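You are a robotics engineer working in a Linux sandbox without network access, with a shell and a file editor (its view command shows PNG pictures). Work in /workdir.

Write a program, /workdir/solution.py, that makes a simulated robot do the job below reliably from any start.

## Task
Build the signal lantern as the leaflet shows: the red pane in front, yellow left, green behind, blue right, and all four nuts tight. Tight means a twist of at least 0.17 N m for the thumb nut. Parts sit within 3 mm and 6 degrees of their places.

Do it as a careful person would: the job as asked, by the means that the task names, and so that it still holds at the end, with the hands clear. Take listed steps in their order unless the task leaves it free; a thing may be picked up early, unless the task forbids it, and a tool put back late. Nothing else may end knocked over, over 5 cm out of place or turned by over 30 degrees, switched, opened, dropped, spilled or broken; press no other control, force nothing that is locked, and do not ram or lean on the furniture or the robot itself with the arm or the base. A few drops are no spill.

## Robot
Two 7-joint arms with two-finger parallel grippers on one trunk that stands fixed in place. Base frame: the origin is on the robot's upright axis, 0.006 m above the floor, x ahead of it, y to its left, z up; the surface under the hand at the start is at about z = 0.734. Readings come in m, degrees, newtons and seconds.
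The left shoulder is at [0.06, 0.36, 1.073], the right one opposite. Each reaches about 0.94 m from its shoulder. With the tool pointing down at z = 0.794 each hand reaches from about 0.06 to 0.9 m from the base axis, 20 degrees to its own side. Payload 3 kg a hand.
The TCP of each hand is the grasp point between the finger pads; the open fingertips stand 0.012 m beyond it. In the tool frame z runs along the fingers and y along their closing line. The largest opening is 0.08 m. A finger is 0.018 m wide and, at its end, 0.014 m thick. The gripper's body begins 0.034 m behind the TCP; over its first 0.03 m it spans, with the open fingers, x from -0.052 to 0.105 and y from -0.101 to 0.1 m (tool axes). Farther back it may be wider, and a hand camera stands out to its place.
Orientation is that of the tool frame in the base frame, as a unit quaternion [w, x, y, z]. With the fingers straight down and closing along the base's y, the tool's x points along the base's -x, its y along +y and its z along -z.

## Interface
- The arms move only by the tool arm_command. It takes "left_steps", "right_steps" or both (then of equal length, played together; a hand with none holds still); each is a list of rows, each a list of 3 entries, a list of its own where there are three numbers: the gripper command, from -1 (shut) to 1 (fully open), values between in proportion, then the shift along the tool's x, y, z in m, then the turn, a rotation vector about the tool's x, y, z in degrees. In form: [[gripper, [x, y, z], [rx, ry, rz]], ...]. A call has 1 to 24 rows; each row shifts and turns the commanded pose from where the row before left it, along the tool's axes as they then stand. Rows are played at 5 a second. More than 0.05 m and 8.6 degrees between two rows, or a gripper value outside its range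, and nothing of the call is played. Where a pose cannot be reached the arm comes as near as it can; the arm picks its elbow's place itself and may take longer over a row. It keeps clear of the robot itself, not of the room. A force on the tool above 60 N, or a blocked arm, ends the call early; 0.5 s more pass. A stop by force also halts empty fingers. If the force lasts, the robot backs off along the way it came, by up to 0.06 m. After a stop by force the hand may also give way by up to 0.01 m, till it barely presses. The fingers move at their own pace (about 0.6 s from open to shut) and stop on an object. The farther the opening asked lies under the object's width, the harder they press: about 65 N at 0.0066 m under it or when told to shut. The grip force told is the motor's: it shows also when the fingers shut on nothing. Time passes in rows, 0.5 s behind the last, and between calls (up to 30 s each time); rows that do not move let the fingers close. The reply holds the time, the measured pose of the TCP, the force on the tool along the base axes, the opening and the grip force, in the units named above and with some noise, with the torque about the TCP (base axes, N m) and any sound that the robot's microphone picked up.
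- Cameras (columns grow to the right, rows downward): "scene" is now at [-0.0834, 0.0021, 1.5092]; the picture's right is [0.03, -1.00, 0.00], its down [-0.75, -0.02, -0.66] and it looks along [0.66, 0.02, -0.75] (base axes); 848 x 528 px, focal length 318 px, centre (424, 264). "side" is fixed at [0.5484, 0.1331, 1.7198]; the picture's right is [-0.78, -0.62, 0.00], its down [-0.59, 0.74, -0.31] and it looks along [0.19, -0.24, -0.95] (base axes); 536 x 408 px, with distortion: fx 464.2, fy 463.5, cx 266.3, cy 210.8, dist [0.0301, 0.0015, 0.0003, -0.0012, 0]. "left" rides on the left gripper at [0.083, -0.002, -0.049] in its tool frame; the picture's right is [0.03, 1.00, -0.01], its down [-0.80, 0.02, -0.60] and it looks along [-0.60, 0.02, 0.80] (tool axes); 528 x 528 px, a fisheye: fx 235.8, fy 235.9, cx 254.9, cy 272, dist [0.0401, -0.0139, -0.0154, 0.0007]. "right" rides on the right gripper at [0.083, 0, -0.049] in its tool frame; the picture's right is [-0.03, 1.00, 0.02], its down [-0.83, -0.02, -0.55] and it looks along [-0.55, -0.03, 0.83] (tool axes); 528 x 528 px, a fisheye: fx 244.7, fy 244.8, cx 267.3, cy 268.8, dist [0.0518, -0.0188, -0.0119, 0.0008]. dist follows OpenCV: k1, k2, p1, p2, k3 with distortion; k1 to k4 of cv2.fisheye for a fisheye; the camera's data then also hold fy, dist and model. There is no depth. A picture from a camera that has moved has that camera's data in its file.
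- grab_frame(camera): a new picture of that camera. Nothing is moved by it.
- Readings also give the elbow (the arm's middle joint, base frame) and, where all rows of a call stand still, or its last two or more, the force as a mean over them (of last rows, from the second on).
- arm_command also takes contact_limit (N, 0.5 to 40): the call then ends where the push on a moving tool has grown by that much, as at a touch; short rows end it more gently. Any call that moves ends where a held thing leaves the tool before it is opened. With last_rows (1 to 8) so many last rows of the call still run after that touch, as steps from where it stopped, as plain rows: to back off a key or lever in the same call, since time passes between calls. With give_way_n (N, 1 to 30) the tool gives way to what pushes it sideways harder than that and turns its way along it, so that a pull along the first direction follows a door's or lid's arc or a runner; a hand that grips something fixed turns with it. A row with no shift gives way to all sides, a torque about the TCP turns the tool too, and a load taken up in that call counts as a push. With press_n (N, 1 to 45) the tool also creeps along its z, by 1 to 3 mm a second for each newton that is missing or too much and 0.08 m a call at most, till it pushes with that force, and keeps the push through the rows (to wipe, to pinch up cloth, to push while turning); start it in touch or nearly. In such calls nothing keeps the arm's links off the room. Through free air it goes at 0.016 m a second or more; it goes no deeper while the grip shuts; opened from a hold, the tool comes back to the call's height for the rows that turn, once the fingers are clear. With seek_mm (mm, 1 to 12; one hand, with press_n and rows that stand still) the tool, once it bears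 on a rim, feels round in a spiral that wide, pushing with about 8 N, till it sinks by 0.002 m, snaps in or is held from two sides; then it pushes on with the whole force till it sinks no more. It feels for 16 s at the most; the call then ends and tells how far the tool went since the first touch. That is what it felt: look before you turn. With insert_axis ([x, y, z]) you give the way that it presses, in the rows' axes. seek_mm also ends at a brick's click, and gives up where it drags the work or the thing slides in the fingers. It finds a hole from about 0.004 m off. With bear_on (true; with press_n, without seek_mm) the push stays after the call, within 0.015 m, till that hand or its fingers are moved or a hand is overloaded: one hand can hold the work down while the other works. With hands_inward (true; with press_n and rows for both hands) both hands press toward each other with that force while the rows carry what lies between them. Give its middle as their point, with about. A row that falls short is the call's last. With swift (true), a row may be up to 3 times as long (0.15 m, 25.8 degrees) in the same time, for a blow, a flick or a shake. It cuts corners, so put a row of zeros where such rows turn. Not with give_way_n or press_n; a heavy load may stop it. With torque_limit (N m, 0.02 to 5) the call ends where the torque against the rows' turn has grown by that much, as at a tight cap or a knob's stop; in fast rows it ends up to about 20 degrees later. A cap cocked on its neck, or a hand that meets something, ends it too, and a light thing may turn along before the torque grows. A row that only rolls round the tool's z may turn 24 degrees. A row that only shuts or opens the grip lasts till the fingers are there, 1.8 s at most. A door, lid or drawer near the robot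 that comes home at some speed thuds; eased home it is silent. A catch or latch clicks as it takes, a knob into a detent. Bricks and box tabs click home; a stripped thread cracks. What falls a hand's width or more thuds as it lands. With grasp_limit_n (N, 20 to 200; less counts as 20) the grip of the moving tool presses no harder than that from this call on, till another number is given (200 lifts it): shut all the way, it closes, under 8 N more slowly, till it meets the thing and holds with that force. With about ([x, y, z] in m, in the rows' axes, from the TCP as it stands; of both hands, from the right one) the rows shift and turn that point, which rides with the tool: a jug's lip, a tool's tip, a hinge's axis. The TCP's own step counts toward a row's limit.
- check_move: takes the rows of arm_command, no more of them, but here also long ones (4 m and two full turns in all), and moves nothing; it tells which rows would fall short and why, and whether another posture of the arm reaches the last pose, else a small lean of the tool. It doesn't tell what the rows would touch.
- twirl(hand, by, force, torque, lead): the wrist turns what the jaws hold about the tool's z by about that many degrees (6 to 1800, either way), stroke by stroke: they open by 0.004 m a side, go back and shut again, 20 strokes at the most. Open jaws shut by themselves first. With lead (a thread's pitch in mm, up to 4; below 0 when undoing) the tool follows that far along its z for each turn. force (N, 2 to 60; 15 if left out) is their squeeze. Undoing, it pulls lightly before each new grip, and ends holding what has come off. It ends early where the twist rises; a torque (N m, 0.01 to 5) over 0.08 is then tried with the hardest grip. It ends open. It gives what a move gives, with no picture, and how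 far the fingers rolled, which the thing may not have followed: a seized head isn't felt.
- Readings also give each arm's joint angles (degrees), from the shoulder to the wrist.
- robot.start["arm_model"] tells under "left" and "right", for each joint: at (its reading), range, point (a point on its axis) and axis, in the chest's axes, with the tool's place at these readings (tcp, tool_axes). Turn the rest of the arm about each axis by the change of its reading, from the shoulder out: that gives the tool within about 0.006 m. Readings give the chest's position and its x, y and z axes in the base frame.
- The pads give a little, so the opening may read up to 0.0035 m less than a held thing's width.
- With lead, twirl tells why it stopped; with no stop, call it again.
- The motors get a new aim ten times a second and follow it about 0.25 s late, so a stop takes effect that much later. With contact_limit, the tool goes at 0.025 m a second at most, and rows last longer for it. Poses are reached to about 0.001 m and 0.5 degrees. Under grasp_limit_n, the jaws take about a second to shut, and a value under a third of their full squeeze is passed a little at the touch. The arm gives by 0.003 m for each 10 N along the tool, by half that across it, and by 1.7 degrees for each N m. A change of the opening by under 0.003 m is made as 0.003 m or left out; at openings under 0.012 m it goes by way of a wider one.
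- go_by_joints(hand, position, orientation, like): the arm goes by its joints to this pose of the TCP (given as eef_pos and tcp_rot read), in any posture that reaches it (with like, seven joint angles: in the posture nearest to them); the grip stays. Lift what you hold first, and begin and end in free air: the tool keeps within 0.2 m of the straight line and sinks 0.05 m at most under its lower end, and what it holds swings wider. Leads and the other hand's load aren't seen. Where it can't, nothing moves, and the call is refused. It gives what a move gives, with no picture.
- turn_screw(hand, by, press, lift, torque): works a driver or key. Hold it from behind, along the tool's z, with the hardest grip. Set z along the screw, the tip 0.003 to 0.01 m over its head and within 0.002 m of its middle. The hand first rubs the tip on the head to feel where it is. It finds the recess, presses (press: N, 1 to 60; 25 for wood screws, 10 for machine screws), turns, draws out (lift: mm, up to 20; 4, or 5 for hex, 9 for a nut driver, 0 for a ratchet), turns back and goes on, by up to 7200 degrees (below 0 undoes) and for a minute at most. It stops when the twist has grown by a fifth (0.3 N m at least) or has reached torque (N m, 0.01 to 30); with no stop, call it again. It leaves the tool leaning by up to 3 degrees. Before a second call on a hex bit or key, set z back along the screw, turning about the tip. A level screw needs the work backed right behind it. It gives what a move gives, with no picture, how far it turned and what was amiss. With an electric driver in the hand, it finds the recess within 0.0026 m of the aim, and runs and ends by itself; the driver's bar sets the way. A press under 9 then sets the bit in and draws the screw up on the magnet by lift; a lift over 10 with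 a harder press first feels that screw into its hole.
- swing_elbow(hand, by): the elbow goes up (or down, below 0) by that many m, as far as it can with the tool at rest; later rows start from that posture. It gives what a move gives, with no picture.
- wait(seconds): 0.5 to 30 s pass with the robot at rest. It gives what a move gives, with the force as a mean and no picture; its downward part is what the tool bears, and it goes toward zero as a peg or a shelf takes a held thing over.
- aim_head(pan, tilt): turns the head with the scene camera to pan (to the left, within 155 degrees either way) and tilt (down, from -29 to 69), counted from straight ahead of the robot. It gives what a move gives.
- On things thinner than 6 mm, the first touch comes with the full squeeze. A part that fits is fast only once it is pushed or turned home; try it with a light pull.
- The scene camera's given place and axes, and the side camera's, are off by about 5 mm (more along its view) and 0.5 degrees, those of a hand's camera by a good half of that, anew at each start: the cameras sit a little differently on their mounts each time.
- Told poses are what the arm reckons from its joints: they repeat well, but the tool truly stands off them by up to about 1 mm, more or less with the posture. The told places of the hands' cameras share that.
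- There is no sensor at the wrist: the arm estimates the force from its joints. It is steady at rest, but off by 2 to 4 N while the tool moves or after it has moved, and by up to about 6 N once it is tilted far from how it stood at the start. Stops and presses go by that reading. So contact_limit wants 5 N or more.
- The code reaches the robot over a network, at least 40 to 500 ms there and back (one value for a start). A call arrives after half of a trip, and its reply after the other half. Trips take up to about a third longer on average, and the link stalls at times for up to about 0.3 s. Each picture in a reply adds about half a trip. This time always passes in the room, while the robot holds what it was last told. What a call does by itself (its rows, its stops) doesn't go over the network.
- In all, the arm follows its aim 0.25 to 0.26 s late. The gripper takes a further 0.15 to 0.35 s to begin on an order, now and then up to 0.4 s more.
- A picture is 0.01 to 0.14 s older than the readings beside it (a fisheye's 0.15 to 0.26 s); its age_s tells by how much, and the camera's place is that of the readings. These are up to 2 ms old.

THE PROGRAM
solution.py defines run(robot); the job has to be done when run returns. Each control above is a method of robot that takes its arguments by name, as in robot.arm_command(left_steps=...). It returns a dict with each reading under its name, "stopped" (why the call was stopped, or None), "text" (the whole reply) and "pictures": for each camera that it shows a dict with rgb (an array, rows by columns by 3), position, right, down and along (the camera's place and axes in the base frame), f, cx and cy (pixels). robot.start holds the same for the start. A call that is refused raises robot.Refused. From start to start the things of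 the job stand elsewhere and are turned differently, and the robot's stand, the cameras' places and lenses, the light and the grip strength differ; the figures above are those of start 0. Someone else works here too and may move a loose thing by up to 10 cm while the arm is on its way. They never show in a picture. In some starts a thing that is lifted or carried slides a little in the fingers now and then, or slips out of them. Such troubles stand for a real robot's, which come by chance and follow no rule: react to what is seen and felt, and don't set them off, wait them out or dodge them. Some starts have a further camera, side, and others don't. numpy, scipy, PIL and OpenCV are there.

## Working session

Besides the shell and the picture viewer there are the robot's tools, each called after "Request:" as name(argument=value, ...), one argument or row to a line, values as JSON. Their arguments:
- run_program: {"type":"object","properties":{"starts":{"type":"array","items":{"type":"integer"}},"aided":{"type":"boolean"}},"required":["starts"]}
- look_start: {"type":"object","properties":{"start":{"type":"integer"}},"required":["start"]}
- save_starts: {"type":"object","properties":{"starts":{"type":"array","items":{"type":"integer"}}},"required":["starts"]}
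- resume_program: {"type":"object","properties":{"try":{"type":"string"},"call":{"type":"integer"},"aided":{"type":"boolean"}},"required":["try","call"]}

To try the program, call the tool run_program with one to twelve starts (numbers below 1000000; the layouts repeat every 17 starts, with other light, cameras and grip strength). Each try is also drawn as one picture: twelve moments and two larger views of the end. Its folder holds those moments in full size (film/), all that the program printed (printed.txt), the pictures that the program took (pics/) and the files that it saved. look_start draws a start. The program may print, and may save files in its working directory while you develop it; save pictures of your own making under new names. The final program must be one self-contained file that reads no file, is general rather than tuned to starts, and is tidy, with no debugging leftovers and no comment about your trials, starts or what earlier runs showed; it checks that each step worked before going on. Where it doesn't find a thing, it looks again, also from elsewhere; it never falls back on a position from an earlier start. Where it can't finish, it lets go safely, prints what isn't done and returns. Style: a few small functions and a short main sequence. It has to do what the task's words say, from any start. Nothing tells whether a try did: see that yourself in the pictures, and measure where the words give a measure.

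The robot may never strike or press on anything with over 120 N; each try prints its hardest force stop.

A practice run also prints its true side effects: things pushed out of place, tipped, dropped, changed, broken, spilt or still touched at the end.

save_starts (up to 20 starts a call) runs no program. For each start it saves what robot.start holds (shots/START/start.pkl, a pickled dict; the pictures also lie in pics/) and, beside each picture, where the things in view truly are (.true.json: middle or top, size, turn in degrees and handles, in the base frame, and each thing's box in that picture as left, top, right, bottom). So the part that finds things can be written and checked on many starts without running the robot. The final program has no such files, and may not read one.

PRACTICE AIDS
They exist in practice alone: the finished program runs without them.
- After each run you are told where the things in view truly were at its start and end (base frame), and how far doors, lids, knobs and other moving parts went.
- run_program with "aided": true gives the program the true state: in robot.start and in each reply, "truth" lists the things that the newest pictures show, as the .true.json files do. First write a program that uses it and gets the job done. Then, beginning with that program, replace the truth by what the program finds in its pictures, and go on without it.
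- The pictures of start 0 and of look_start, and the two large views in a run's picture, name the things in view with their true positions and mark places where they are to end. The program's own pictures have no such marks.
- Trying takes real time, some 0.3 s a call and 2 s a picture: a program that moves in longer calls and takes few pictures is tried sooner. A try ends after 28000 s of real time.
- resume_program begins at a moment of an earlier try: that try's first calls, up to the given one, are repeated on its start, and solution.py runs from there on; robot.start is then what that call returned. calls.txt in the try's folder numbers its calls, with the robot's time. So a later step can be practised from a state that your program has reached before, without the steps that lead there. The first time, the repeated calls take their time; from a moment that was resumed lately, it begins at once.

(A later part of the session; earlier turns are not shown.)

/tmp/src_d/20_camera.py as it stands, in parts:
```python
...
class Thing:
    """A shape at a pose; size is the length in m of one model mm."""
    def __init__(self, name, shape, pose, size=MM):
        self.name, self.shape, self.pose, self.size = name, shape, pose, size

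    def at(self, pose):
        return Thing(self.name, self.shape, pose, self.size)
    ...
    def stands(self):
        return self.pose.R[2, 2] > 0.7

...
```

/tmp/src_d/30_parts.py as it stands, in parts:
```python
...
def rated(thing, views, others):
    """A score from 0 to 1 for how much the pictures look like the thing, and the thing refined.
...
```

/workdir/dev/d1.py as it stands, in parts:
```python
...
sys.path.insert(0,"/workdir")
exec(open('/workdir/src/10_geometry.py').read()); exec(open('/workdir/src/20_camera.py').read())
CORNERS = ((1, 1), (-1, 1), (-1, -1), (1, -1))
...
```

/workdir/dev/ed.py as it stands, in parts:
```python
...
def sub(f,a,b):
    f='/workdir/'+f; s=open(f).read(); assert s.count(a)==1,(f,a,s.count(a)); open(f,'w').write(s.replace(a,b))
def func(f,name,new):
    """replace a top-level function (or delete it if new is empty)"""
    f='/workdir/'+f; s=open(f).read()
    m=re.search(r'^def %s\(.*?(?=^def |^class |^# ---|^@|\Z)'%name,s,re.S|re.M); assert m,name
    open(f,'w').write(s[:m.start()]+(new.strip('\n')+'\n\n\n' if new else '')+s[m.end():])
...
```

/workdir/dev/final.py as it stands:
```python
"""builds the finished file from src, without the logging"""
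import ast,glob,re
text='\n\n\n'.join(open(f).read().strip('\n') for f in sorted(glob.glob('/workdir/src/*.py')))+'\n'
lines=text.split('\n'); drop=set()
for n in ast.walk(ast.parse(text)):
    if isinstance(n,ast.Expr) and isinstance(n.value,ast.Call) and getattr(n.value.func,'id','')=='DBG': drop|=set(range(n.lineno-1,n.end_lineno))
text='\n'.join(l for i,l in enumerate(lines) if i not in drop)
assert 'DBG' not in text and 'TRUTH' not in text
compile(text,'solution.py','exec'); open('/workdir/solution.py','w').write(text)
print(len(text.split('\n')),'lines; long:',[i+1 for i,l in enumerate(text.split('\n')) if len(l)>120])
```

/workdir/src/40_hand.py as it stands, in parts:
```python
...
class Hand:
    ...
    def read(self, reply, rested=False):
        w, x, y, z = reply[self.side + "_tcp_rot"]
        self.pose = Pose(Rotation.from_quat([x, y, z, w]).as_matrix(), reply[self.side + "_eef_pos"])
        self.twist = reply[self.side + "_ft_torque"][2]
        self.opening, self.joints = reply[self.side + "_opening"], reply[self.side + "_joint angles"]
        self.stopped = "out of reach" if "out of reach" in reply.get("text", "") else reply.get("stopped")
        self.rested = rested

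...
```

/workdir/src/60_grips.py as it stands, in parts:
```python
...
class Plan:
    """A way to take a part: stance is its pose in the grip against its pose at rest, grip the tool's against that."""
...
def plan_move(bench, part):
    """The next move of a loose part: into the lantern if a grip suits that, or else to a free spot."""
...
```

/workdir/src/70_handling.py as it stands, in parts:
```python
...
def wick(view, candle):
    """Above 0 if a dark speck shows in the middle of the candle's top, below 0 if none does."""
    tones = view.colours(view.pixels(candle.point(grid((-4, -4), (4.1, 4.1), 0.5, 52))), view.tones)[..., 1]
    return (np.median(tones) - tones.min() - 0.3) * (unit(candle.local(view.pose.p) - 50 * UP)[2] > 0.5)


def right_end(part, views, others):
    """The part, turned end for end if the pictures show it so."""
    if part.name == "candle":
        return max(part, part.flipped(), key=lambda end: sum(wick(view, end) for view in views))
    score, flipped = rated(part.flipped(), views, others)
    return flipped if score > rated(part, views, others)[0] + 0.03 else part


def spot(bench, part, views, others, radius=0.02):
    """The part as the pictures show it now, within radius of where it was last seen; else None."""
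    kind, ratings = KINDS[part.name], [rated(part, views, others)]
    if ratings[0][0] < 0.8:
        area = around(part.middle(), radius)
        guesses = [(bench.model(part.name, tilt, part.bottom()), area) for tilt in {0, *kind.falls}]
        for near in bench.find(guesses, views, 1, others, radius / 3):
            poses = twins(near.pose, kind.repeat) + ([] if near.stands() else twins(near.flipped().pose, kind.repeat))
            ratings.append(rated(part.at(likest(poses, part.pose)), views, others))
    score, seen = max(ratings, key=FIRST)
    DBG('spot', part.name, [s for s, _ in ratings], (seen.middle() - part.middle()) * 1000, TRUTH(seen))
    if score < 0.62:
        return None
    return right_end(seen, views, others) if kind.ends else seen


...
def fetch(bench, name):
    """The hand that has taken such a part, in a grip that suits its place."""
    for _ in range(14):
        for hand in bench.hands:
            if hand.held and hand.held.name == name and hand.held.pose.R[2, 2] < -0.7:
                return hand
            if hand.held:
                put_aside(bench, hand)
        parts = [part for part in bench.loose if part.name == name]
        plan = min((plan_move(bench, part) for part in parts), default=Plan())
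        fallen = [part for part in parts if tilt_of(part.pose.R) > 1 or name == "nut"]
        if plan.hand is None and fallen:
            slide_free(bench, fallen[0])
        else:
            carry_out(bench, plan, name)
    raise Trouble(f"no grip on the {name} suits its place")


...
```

View /workdir/pics/a.png

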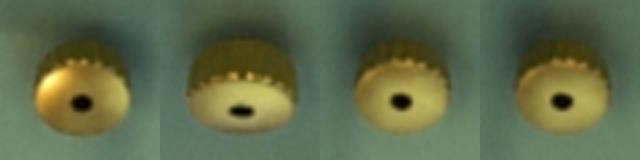

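```bash
cd /workdir && cat > /tmp/e7.py <<'EOF'
exec(open('/workdir/dev/ed.py').read())
sub('src/20_camera.py','''        self.name, self.shape, self.pose, self.size = name, shape, pose, size
''','''        self.name, self.shape, self.pose, self.size = name, shape, pose, size
        self.lead = 0.03  # by how much this way round is likelier than end for end
''')
func('src/70_handling.py','right_end','''
def right_end(part, lead, views, others):
    """The part, turned end for end if the pictures show it so and outweigh the lead from earlier ones."""
    if part.name == "candle":
        return max(part, part.flipped(), key=lambda end: sum(wick(view, end) for view in views))
    score, flipped = rated(part.flipped(), views, others)
    lead += rated(part, views, others)[0] - score
    part.lead, flipped.lead = lead, -lead
    return part if lead >= 0 else flipped
''')
sub('src/70_handling.py','right_end(seen, views, others)','right_end(seen, part.lead, views, others)')
sub('src/70_handling.py','''        plan = min((plan_move(bench, part) for part in parts), default=Plan())
''','''        plan = Plan()
        for part in sorted(parts, key=Thing.stands, reverse=True):
            if part.stands() or plan.hand is None:
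                plan = min(plan, plan_move(bench, part))
''')
EOF
python3 /tmp/e7.py && ./mk.sh && awk '$4=="grab_frame" && $1>440 {printf "%s ", $1}' runs/035_start525/calls.txt
```

```text
built
441 457 458 462 472 473 476 477 487 488 492 493 548 549 553 563 564 567 568 579 580 585 586 597 598 603 604 615 616 621 622 633 634 640 641 647 648 654 655 662 663 672 675 680 684 688 693 699 702 705 707 710 711 718 719 724 725 735 736 741 742 750 751 756 757 768 769 775 776 782 783 789 790 805 806 812 814 869 870 876 887 889 892 893 899 900 905 906 917 918 924 925 936 937 943 944 952 953 959 960 967 968 974 975 990 991 997 999 1060 1061 1067 1080 1082 1085 1086 1097 1098 1103 1104 1162 1163 
```

Request:
run_program(
  starts=[525,517],
)

```text
start 525: the program ran to its end; ended at 2143 s after 1143 calls; force stops 0; side effects: none; picture: runs/040_start525/film.png
truly, at the start (base frame, m): lantern base middle [0.552, 0.003, 0.804], turned -92.0 degrees; lantern candle middle [0.825, 0.005, 0.767], turned -2.0 degrees; corner post middle [0.716, 0.254, 0.796], turned -87.0 degrees; corner post middle [0.718, 0.202, 0.796], turned -95.0 degrees; corner post middle [0.72, 0.15, 0.796], turned 92.0 degrees; corner post middle [0.722, 0.098, 0.796], turned 92.0 degrees; blue pane middle [0.791, -0.181, 0.795], turned 124.0 degrees; red pane middle [0.744, -0.213, 0.795], turned -56.0 degrees; green pane middle [0.729, -0.09, 0.795], turned -56.0 degrees; yellow pane middle [0.682, -0.122, 0.795], turned 124.0 degrees; lantern roof middle [0.479, -0.191, 0.776], turned 124.0 degrees; thumb nut middle [0.658, 0.151, 0.748], turned -79.0 degrees; thumb nut middle [0.636, 0.232, 0.748], turned -60.0 degrees; thumb nut middle [0.546, 0.181, 0.748],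 turned -78.0 degrees; thumb nut middle [0.546, 0.137, 0.748], turned 45.0 degrees; post rack middle [0.719, 0.176, 0.752], turned -88.0 degrees
truly, at the end (base frame, m): lantern base middle [0.549, 0.002, 0.804], turned -97.0 degrees; lantern candle middle [0.549, 0.002, 0.782], turned -84.0 degrees; corner post middle [0.508, 0.055, 0.805], turned -97.0 degrees; corner post middle [0.602, 0.044, 0.805], turned -96.0 degrees; corner post middle [0.497, -0.039, 0.805], turned 83.0 degrees; corner post middle [0.591, -0.05, 0.805], turned 84.0 degrees; blue pane middle [0.545, -0.045, 0.804], turned -7.0 degrees; red pane middle [0.503, 0.007, 0.804], turned -97.0 degrees; green pane middle [0.596, -0.002, 0.804], turned -96.0 degrees; yellow pane middle [0.556, 0.049, 0.804], turned -7.0 degrees; lantern roof middle [0.549, 0.002, 0.89], turned 83.0 degrees; thumb nut middle [0.497, -0.039, 0.865], turned -162.0 degrees; thumb nut middle [0.508, 0.055, 0.865], turned -47.0 degrees; thumb nut middle [0.591, -0.05, 0.865], turned -66.0 degrees; thumb nut middle [0.602, 0.044, 0.865], turned 33.0 degrees
Trying again: the nut is no longer where it was.
The lantern is built and its nuts are tight.

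start 517: the program ran to its end; ended at 1936 s after 1013 calls; force stops 0; side effects: none; picture: runs/040_start517/film.png
truly, at the start (base frame, m): lantern base middle [0.484, 0.025, 0.796], turned 113.0 degrees; lantern candle middle [0.743, 0.007, 0.758], turned 100.0 degrees; corner post middle [0.79, 0.278, 0.788], turned 75.0 degrees; corner post middle [0.776, 0.226, 0.788], turned 68.0 degrees; corner post middle [0.762, 0.175, 0.788], turned 75.0 degrees; corner post middle [0.748, 0.123, 0.788], turned 165.0 degrees; blue pane middle [0.841, -0.248, 0.787], turned 83.0 degrees; red pane middle [0.783, -0.24, 0.787], turned 83.0 degrees; green pane middle [0.856, -0.136, 0.787], turned -97.0 degrees; yellow pane middle [0.798, -0.128, 0.787], turned -97.0 degrees; lantern roof middle [0.471, -0.258, 0.767], turned 145.0 degrees; thumb nut middle [0.495, 0.162, 0.738], turned -90.0 degrees; thumb nut middle [0.675, 0.272, 0.738], turned -89.0 degrees; thumb nut middle [0.508, 0.217, 0.738], turned 48.0 degrees; thumb nut middle [0.691, 0.123, 0.738], turned -67.0 degrees; pane rack middle [0.82, -0.188, 0.743], turned -97.0 degrees
truly, at the end (base frame, m): lantern base middle [0.486, 0.025, 0.796], turned 111.0 degrees; lantern candle middle [0.485, 0.025, 0.773], turned 91.0 degrees; corner post middle [0.549, -0.002, 0.797], turned 111.0 degrees; corner post middle [0.458, -0.038, 0.797], turned 21.0 degrees; corner post middle [0.423, 0.053, 0.797], turned 111.0 degrees; corner post middle [0.513, 0.088, 0.797], turned -158.0 degrees; blue pane middle [0.469, 0.071, 0.797], turned 21.0 degrees; red pane middle [0.532, 0.042, 0.797], turned 112.0 degrees; green pane middle [0.44, 0.007, 0.797], turned -68.0 degrees; yellow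 pane middle [0.504, -0.019, 0.797], turned -159.0 degrees; lantern roof middle [0.487, 0.025, 0.885], turned 112.0 degrees; thumb nut middle [0.458, -0.038, 0.859], turned -40.0 degrees; thumb nut middle [0.549, -0.002, 0.859], turned -33.0 degrees; thumb nut middle [0.513, 0.088, 0.859], turned 76.0 degrees; thumb nut middle [0.423, 0.053, 0.859], turned -65.0 degrees
Trying again: the right hand was stopped: stopped in row 4 (right hand): the held thing left the tool; the commanded pose is now the measured one.
Trying again: the nut is no longer where it was.
The lantern is built and its nuts are tight.
```

```bash
cd /workdir && python3 dev/final.py && wc solution.py && python3 -c "import ast;ast.parse(open('solution.py').read())" && diff <(cat /tmp/solution_035.py) solution.py | head -200
```

```text
1778 lines; long: []
 1777 10855 85756 solution.py
305a306
>         self.lead = 0.03  # by how much this way round is likelier than end for end
1011a1013,1015
> EASY = 7  # the effort up to which a move is made without looking for a detour
> 
> 
1125a1130,1144
> def plan_righting(bench, part):
>     return plan_grip(bench, part, free_spots(bench, part), turning_grips(part))
> 
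> 
> def righting_spots(bench, part):
>     """Poses of the part on its side, on the free spots, from which it can be stood up with ease."""
>     def effort(pose):
>         future, laid = copy.copy(bench), part.at(pose)
>         future.replace(part, laid)
>         return plan_righting(future, laid).effort
> 
>     poses = [spot.moved(degrees=yaw * UP) for spot in free_spots(bench, part, 90) for yaw in range(0, 360, 60)]
>     return [pose for pose in poses if effort(pose) < EASY - 1]
> 
> 
1128d1146
<     kind = KINDS[part.name]
1130,1131c1148
<         plan = plan_grip(bench, part, bench.goals(part.name), grips(part, kind.slant))
<         tilt, options = 0, grips(part, 48)
---
>         plan = plan_grip(bench, part, bench.goals(part.name), grips(part, KINDS[part.name].slant))
1133,1135c1150,1151
<         tilt, options = 90, turning_grips(part)
<         plan = plan_grip(bench, part, free_spots(bench, part), options)
<     if plan.effort < 7 or part.name in PANES:
---
>         plan = plan_righting(bench, part)
>     if plan.effort < EASY or part.name in PANES:
1137,1138c1153,1154
<     goals = free_spots(bench, part, tilt)
<     if any(norm((goal.p - part.pose.p) * FLAT) < 0.03 for goal in goals) and plan.hand:
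---
>     goals = free_spots(bench, part) if part.stands() else righting_spots(bench, part)
>     if not goals or plan.hand and any(norm((goal.p - part.pose.p) * FLAT) < 0.03 for goal in goals):
1140c1156
<     detour = plan_grip(bench, part, goals, options)
---
>     detour = plan_grip(bench, part, goals, grips(part, 48) if part.stands() else turning_grips(part))
1190,1191c1206,1207
< def right_end(part, views, others):
<     """The part, turned end for end if the pictures show it so."""
---
> def right_end(part, lead, views, others):
>     """The part, turned end for end if the pictures show it so and outweigh the lead from earlier ones."""
1195c1211,1213
<     return flipped if score > rated(part, views, others)[0] + 0.03 else part
---
>     lead += rated(part, views, others)[0] - score
>     part.lead, flipped.lead = lead, -lead
>     return part if lead >= 0 else flipped
1210c1228
<     return right_end(seen, views, others) if kind.ends else seen
---
>     return right_end(seen, part.lead, views, others) if kind.ends else seen
1453c1471,1474
<         plan = min((plan_move(bench, part) for part in parts), default=Plan())
---
>         plan = Plan()
>         for part in sorted(parts, key=Thing.stands, reverse=True):
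>             if part.stands() or plan.hand is None:
>                 plan = min(plan, plan_move(bench, part))
```

```bash
cd /workdir && grep -n -i -E "home\?|sight|does not|retry|again" runs/040_start525/log.txt | head -60; python3 -c "
for s in range(600,640): print(s, s%17, end='; ')"
```

```text
44:[78] sight [-0.02  0.03 -0.16 -0.02  0.46  0.05  0.22 -0.18  0.02 -0.04  0.58  0.55  1.09] 0.89 [0.96 0.96 0.94 0.77]
47:[82] sight [-0.06 -0.02 -0.2  -0.03  0.62  0.08  0.    0.03 -0.17 -0.03  0.42  0.54  0.84] 0.89 [0.96 1.   0.93 0.79]
52:[92] home? candle [ 0.2   -0.005  1.295]
53:[92] home? candle [ 0.2   -0.005  1.295]
54:[92] home? candle [ 0.2   -0.005  1.295]
56:[99] sight [ 0.    0.    0.    0.    0.    0.   -0.26  0.15 -0.01  0.03  0.32  0.42  0.8 ] 0.87 [0.91 0.8 ]
69:[117] sight [ 0.21  0.03 -0.12 -0.02 -0.1  -0.01  0.15 -0.27 -0.12  0.08  0.44  0.38  0.7 ] 0.89 [0.96 0.98 0.95 0.81]
72:[121] sight [ 0.3   0.01 -0.16 -0.   -0.14 -0.05 -0.28  0.15 -0.01 -0.04  0.03  0.42  0.79] 0.9 [0.96 0.99 0.96 0.82]
78:[131] home? post [-0.178  0.767  0.374]
79:[131] home? post [-0.178  0.767  0.374]
80:[131] home? post [-0.178  0.767  0.374]
82:[138] sight [ 0.    0.    0.    0.    0.    0.    0.09 -0.07 -0.09 -0.07  0.45  0.53  0.64] 0.91 [0.94 0.82 0.91 0.92]
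95:[156] sight [ 0.07  0.01 -0.04  0.01 -0.03 -0.   -0.02  0.26 -0.07 -0.08  0.26  0.74  0.76] 0.87 [0.96 0.71 0.88 0.82 0.91 0.92]
98:[160] sight [-0.38 -0.    0.18 -0.02  0.14  0.01  0.17 -0.18 -0.04  0.07  0.53  0.39  0.82] 0.87 [0.96 0.72 0.88 0.79 0.92 0.91]
104:[171] home? post [0.457 0.112 0.638]
105:[171] home? post [0.457 0.112 0.638]
106:[171] home? post [0.457 0.112 0.638]
108:[178] sight [ 0.    0.    0.    0.    0.    0.   -0.18 -0.07 -0.06 -0.04  0.32  0.55  0.5 ] 0.85 [0.87 0.85 0.94 0.9  0.95 0.54]
121:[194] sight [ 0.1   0.   -0.06 -0.01 -0.05 -0.01 -0.02 -0.04  0.15  0.11  0.31  0.48  0.73] 0.8 [0.97 0.97 0.86 0.87 0.   0.92 0.84 0.52]
124:[198] sight [-0.13  0.02  0.05  0.01  0.07 -0.05  0.12 -0.05 -0.01  0.01  0.43  0.46  0.7 ] 0.81 [0.97 0.93 0.87 0.87 0.   0.94 0.85 0.51]
130:[206] home? post [ 0.279  0.566 -0.003]
131:[206] home? post [ 0.279  0.566 -0.003]
132:[206] home? post [ 0.279  0.566 -0.003]
134:[213] sight [ 0.    0.    0.    0.    0.    0.   -0.05  0.11  0.11 -0.2   0.18  0.51  0.62] 0.87 [0.94 0.87 0.97 0.92 0.91 0.53 0.93 0.96]
147:[228] sight [-0.08 -0.01  0.04 -0.01  0.04  0.06 -0.06  0.19 -0.04  0.02  0.12  0.44  0.84] 0.81 [0.97 0.71 0.85 0.88 0.85 0.9  0.   0.51 0.88 0.96]
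150:[232] sight [-0.04 -0.    0.03  0.    0.02 -0.01 -0.06 -0.24 -0.18  0.01  0.09  0.32  0.72] 0.84 [0.97 0.66 0.88 0.86 0.92 0.91 0.   0.54 0.92 0.94]
156:[240] home? post [0.436 0.911 0.692]
157:[240] home? post [0.436 0.911 0.692]
158:[240] home? post [0.436 0.911 0.692]
160:[247] sight [ 0.    0.    0.    0.    0.    0.    0.08 -0.14 -0.05  0.06  0.27  0.48  0.41] 0.81 [0.83 0.77 0.95 0.9  1.   0.47 0.95 0.96 0.96 0.37]
174:[266] sight [-0.38 -0.07 -0.05 -0.05 -0.03  0.11  0.11  0.32 -0.03 -0.17  0.51 -0.54 -0.03] 0.76 [0.65 0.99 0.95 0.79 0.7  0.61 0.91 0.53 0.77 0.67 0.69 0.71]
177:[270] sight [-0.31  0.02 -0.08 -0.01 -0.05  0.01  0.   -0.09  0.01  0.04  0.47 -0.55  0.01] 0.75 [0.64 0.96 0.83 0.82 0.73 0.62 0.88 0.6  0.78 0.68 0.69 0.69]
186:[274] home? yellow [1.165 0.338 0.317]
187:[274] home? yellow [1.165 0.338 0.317]
188:[274] home? yellow [1.165 0.338 0.317]
190:[281] sight [ 0.    0.    0.    0.    0.    0.   -0.14  0.02  0.03  0.01  0.39 -0.44  0.34] 0.77 [0.8  0.85 0.9  0.57 0.93 0.36 0.75 0.52 0.96 0.57]
204:[297] sight [-0.07 -0.09 -0.48 -0.04 -0.19  0.1  -0.01  0.14 -0.05  0.02  0.35 -0.29  0.35] 0.71 [0.75 0.88 0.74 0.88 0.77 0.63 0.85 0.39 0.87 0.52 0.89 0.59]
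207:[301] sight [ 0.02 -0.02 -0.29 -0.02 -0.39  0.03 -0.06 -0.08  0.12  0.03  0.26 -0.35  0.45] 0.71 [0.73 0.91 0.72 0.85 0.87 0.61 0.83 0.35 0.9  0.52 0.55 0.58]
216:[310] home? green [1.03  1.309 0.63 ]
217:[310] home? green [1.03  1.309 0.63 ]
218:[310] home? green [1.03  1.309 0.63 ]
220:[317] sight [ 0.    0.    0.    0.    0.    0.    0.2   0.06  0.18  0.01  0.4  -0.38  0.54] 0.71 [0.7  0.85 0.87 0.61 0.74 0.44 0.91 0.54 0.57 0.59]
234:[334] sight [-0.2  -0.04 -0.18 -0.03 -0.33  0.08 -0.07  0.17 -0.21  0.04  0.31 -0.26  0.41] 0.63 [0.97 0.9  0.71 0.85 0.78 0.6  0.7  0.45 0.29 0.51 0.58 0.59]
237:[338] sight [-0.17 -0.02 -0.07 -0.01 -0.19  0.05 -0.03 -0.13 -0.1   0.02  0.17 -0.32  0.3 ] 0.66 [0.98 0.94 0.74 0.85 0.79 0.61 0.77 0.42 0.32 0.52 0.65 0.61]
246:[344] home? red [0.406 0.22  0.403]
247:[344] home? red [0.406 0.22  0.403]
248:[344] home? red [0.406 0.22  0.403]
250:[351] sight [ 0.    0.    0.    0.    0.    0.    0.18  0.31 -0.19 -0.03  0.48 -0.17  0.12] 0.71 [0.81 0.86 0.69 0.61 0.89 0.44 0.64 0.53 0.54 0.57]
265:[369] sight [-0.45 -0.03 -0.23 -0.04 -0.12  0.06  0.13 -0.55  0.11 -0.08  0.64 -0.48  0.25] 0.68 [0.87 0.98 0.88 0.88 0.71 0.63 0.86 0.45 0.65 0.55 0.36 0.58]
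268:[373] sight [-0.35  0.   -0.1  -0.01 -0.11  0.03 -0.12  0.33  0.07  0.    0.53 -0.44  0.09] 0.66 [0.89 0.98 0.83 0.83 0.71 0.63 0.56 0.45 0.77 0.52 0.36 0.62]
277:[383] home? blue [ 0.916 -0.549  0.304]
278:[383] home? blue [ 0.916 -0.549  0.304]
279:[383] home? blue [ 0.916 -0.549  0.304]
281:[390] sight [ 0.    0.    0.    0.    0.    0.   -0.12 -0.35  0.02  0.07  0.34 -0.52  0.33] 0.65 [0.67 0.83 0.59 0.65 0.62 0.55 0.8  0.55 0.46 0.6 ]
298:[417] sight [ 0.15  0.1  -0.15  0.09 -0.26  0.04  0.18 -0.07  0.14  0.09  0.36  0.49  0.99] 0.79 [0.98 0.66 1.   0.92 0.   0.85 0.   0.59 0.87 0.51 0.81 0.3 ]
301:[421] sight [ 0.05  0.02 -0.05 -0.   -0.08 -0.01  0.04  0.13 -0.1  -0.01  0.47  0.68  0.78] 0.81 [0.95 0.44 0.86 0.89 0.   0.86 0.   0.59 0.92 0.34 0.86 0.  ]
306:[431] home? roof [ 0.643 -0.505  0.16 ]
307:[431] home? roof [ 0.643 -0.505  0.16 ]
308:[431] home? roof [ 0.643 -0.505  0.16 ]
310:[438] sight [ 0.    0.    0.    0.    0.    0.   -1.5  -0.71  0.3   0.03 -0.94  0.48  0.8 ] 0.8 [0.77 0.98 0.   0.87 0.   0.61 0.84 0.   0.21 0.   0.93 0.7 ]
600 5; 601 6; 602 7; 603 8; 604 9; 605 10; 606 11; 607 12; 608 13; 609 14; 610 15; 611 16; 612 0; 613 1; 614 2; 615 3; 616 4; 617 5; 618 6; 619 7; 620 8; 621 9; 622 10; 623 11; 624 12; 625 13; 626 14; 627 15; 628 16; 629 0; 630 1; 631 2; 632 3; 633 4; 634 5; 635 6; 636 7; 637 8; 638 9; 639 10; 
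```

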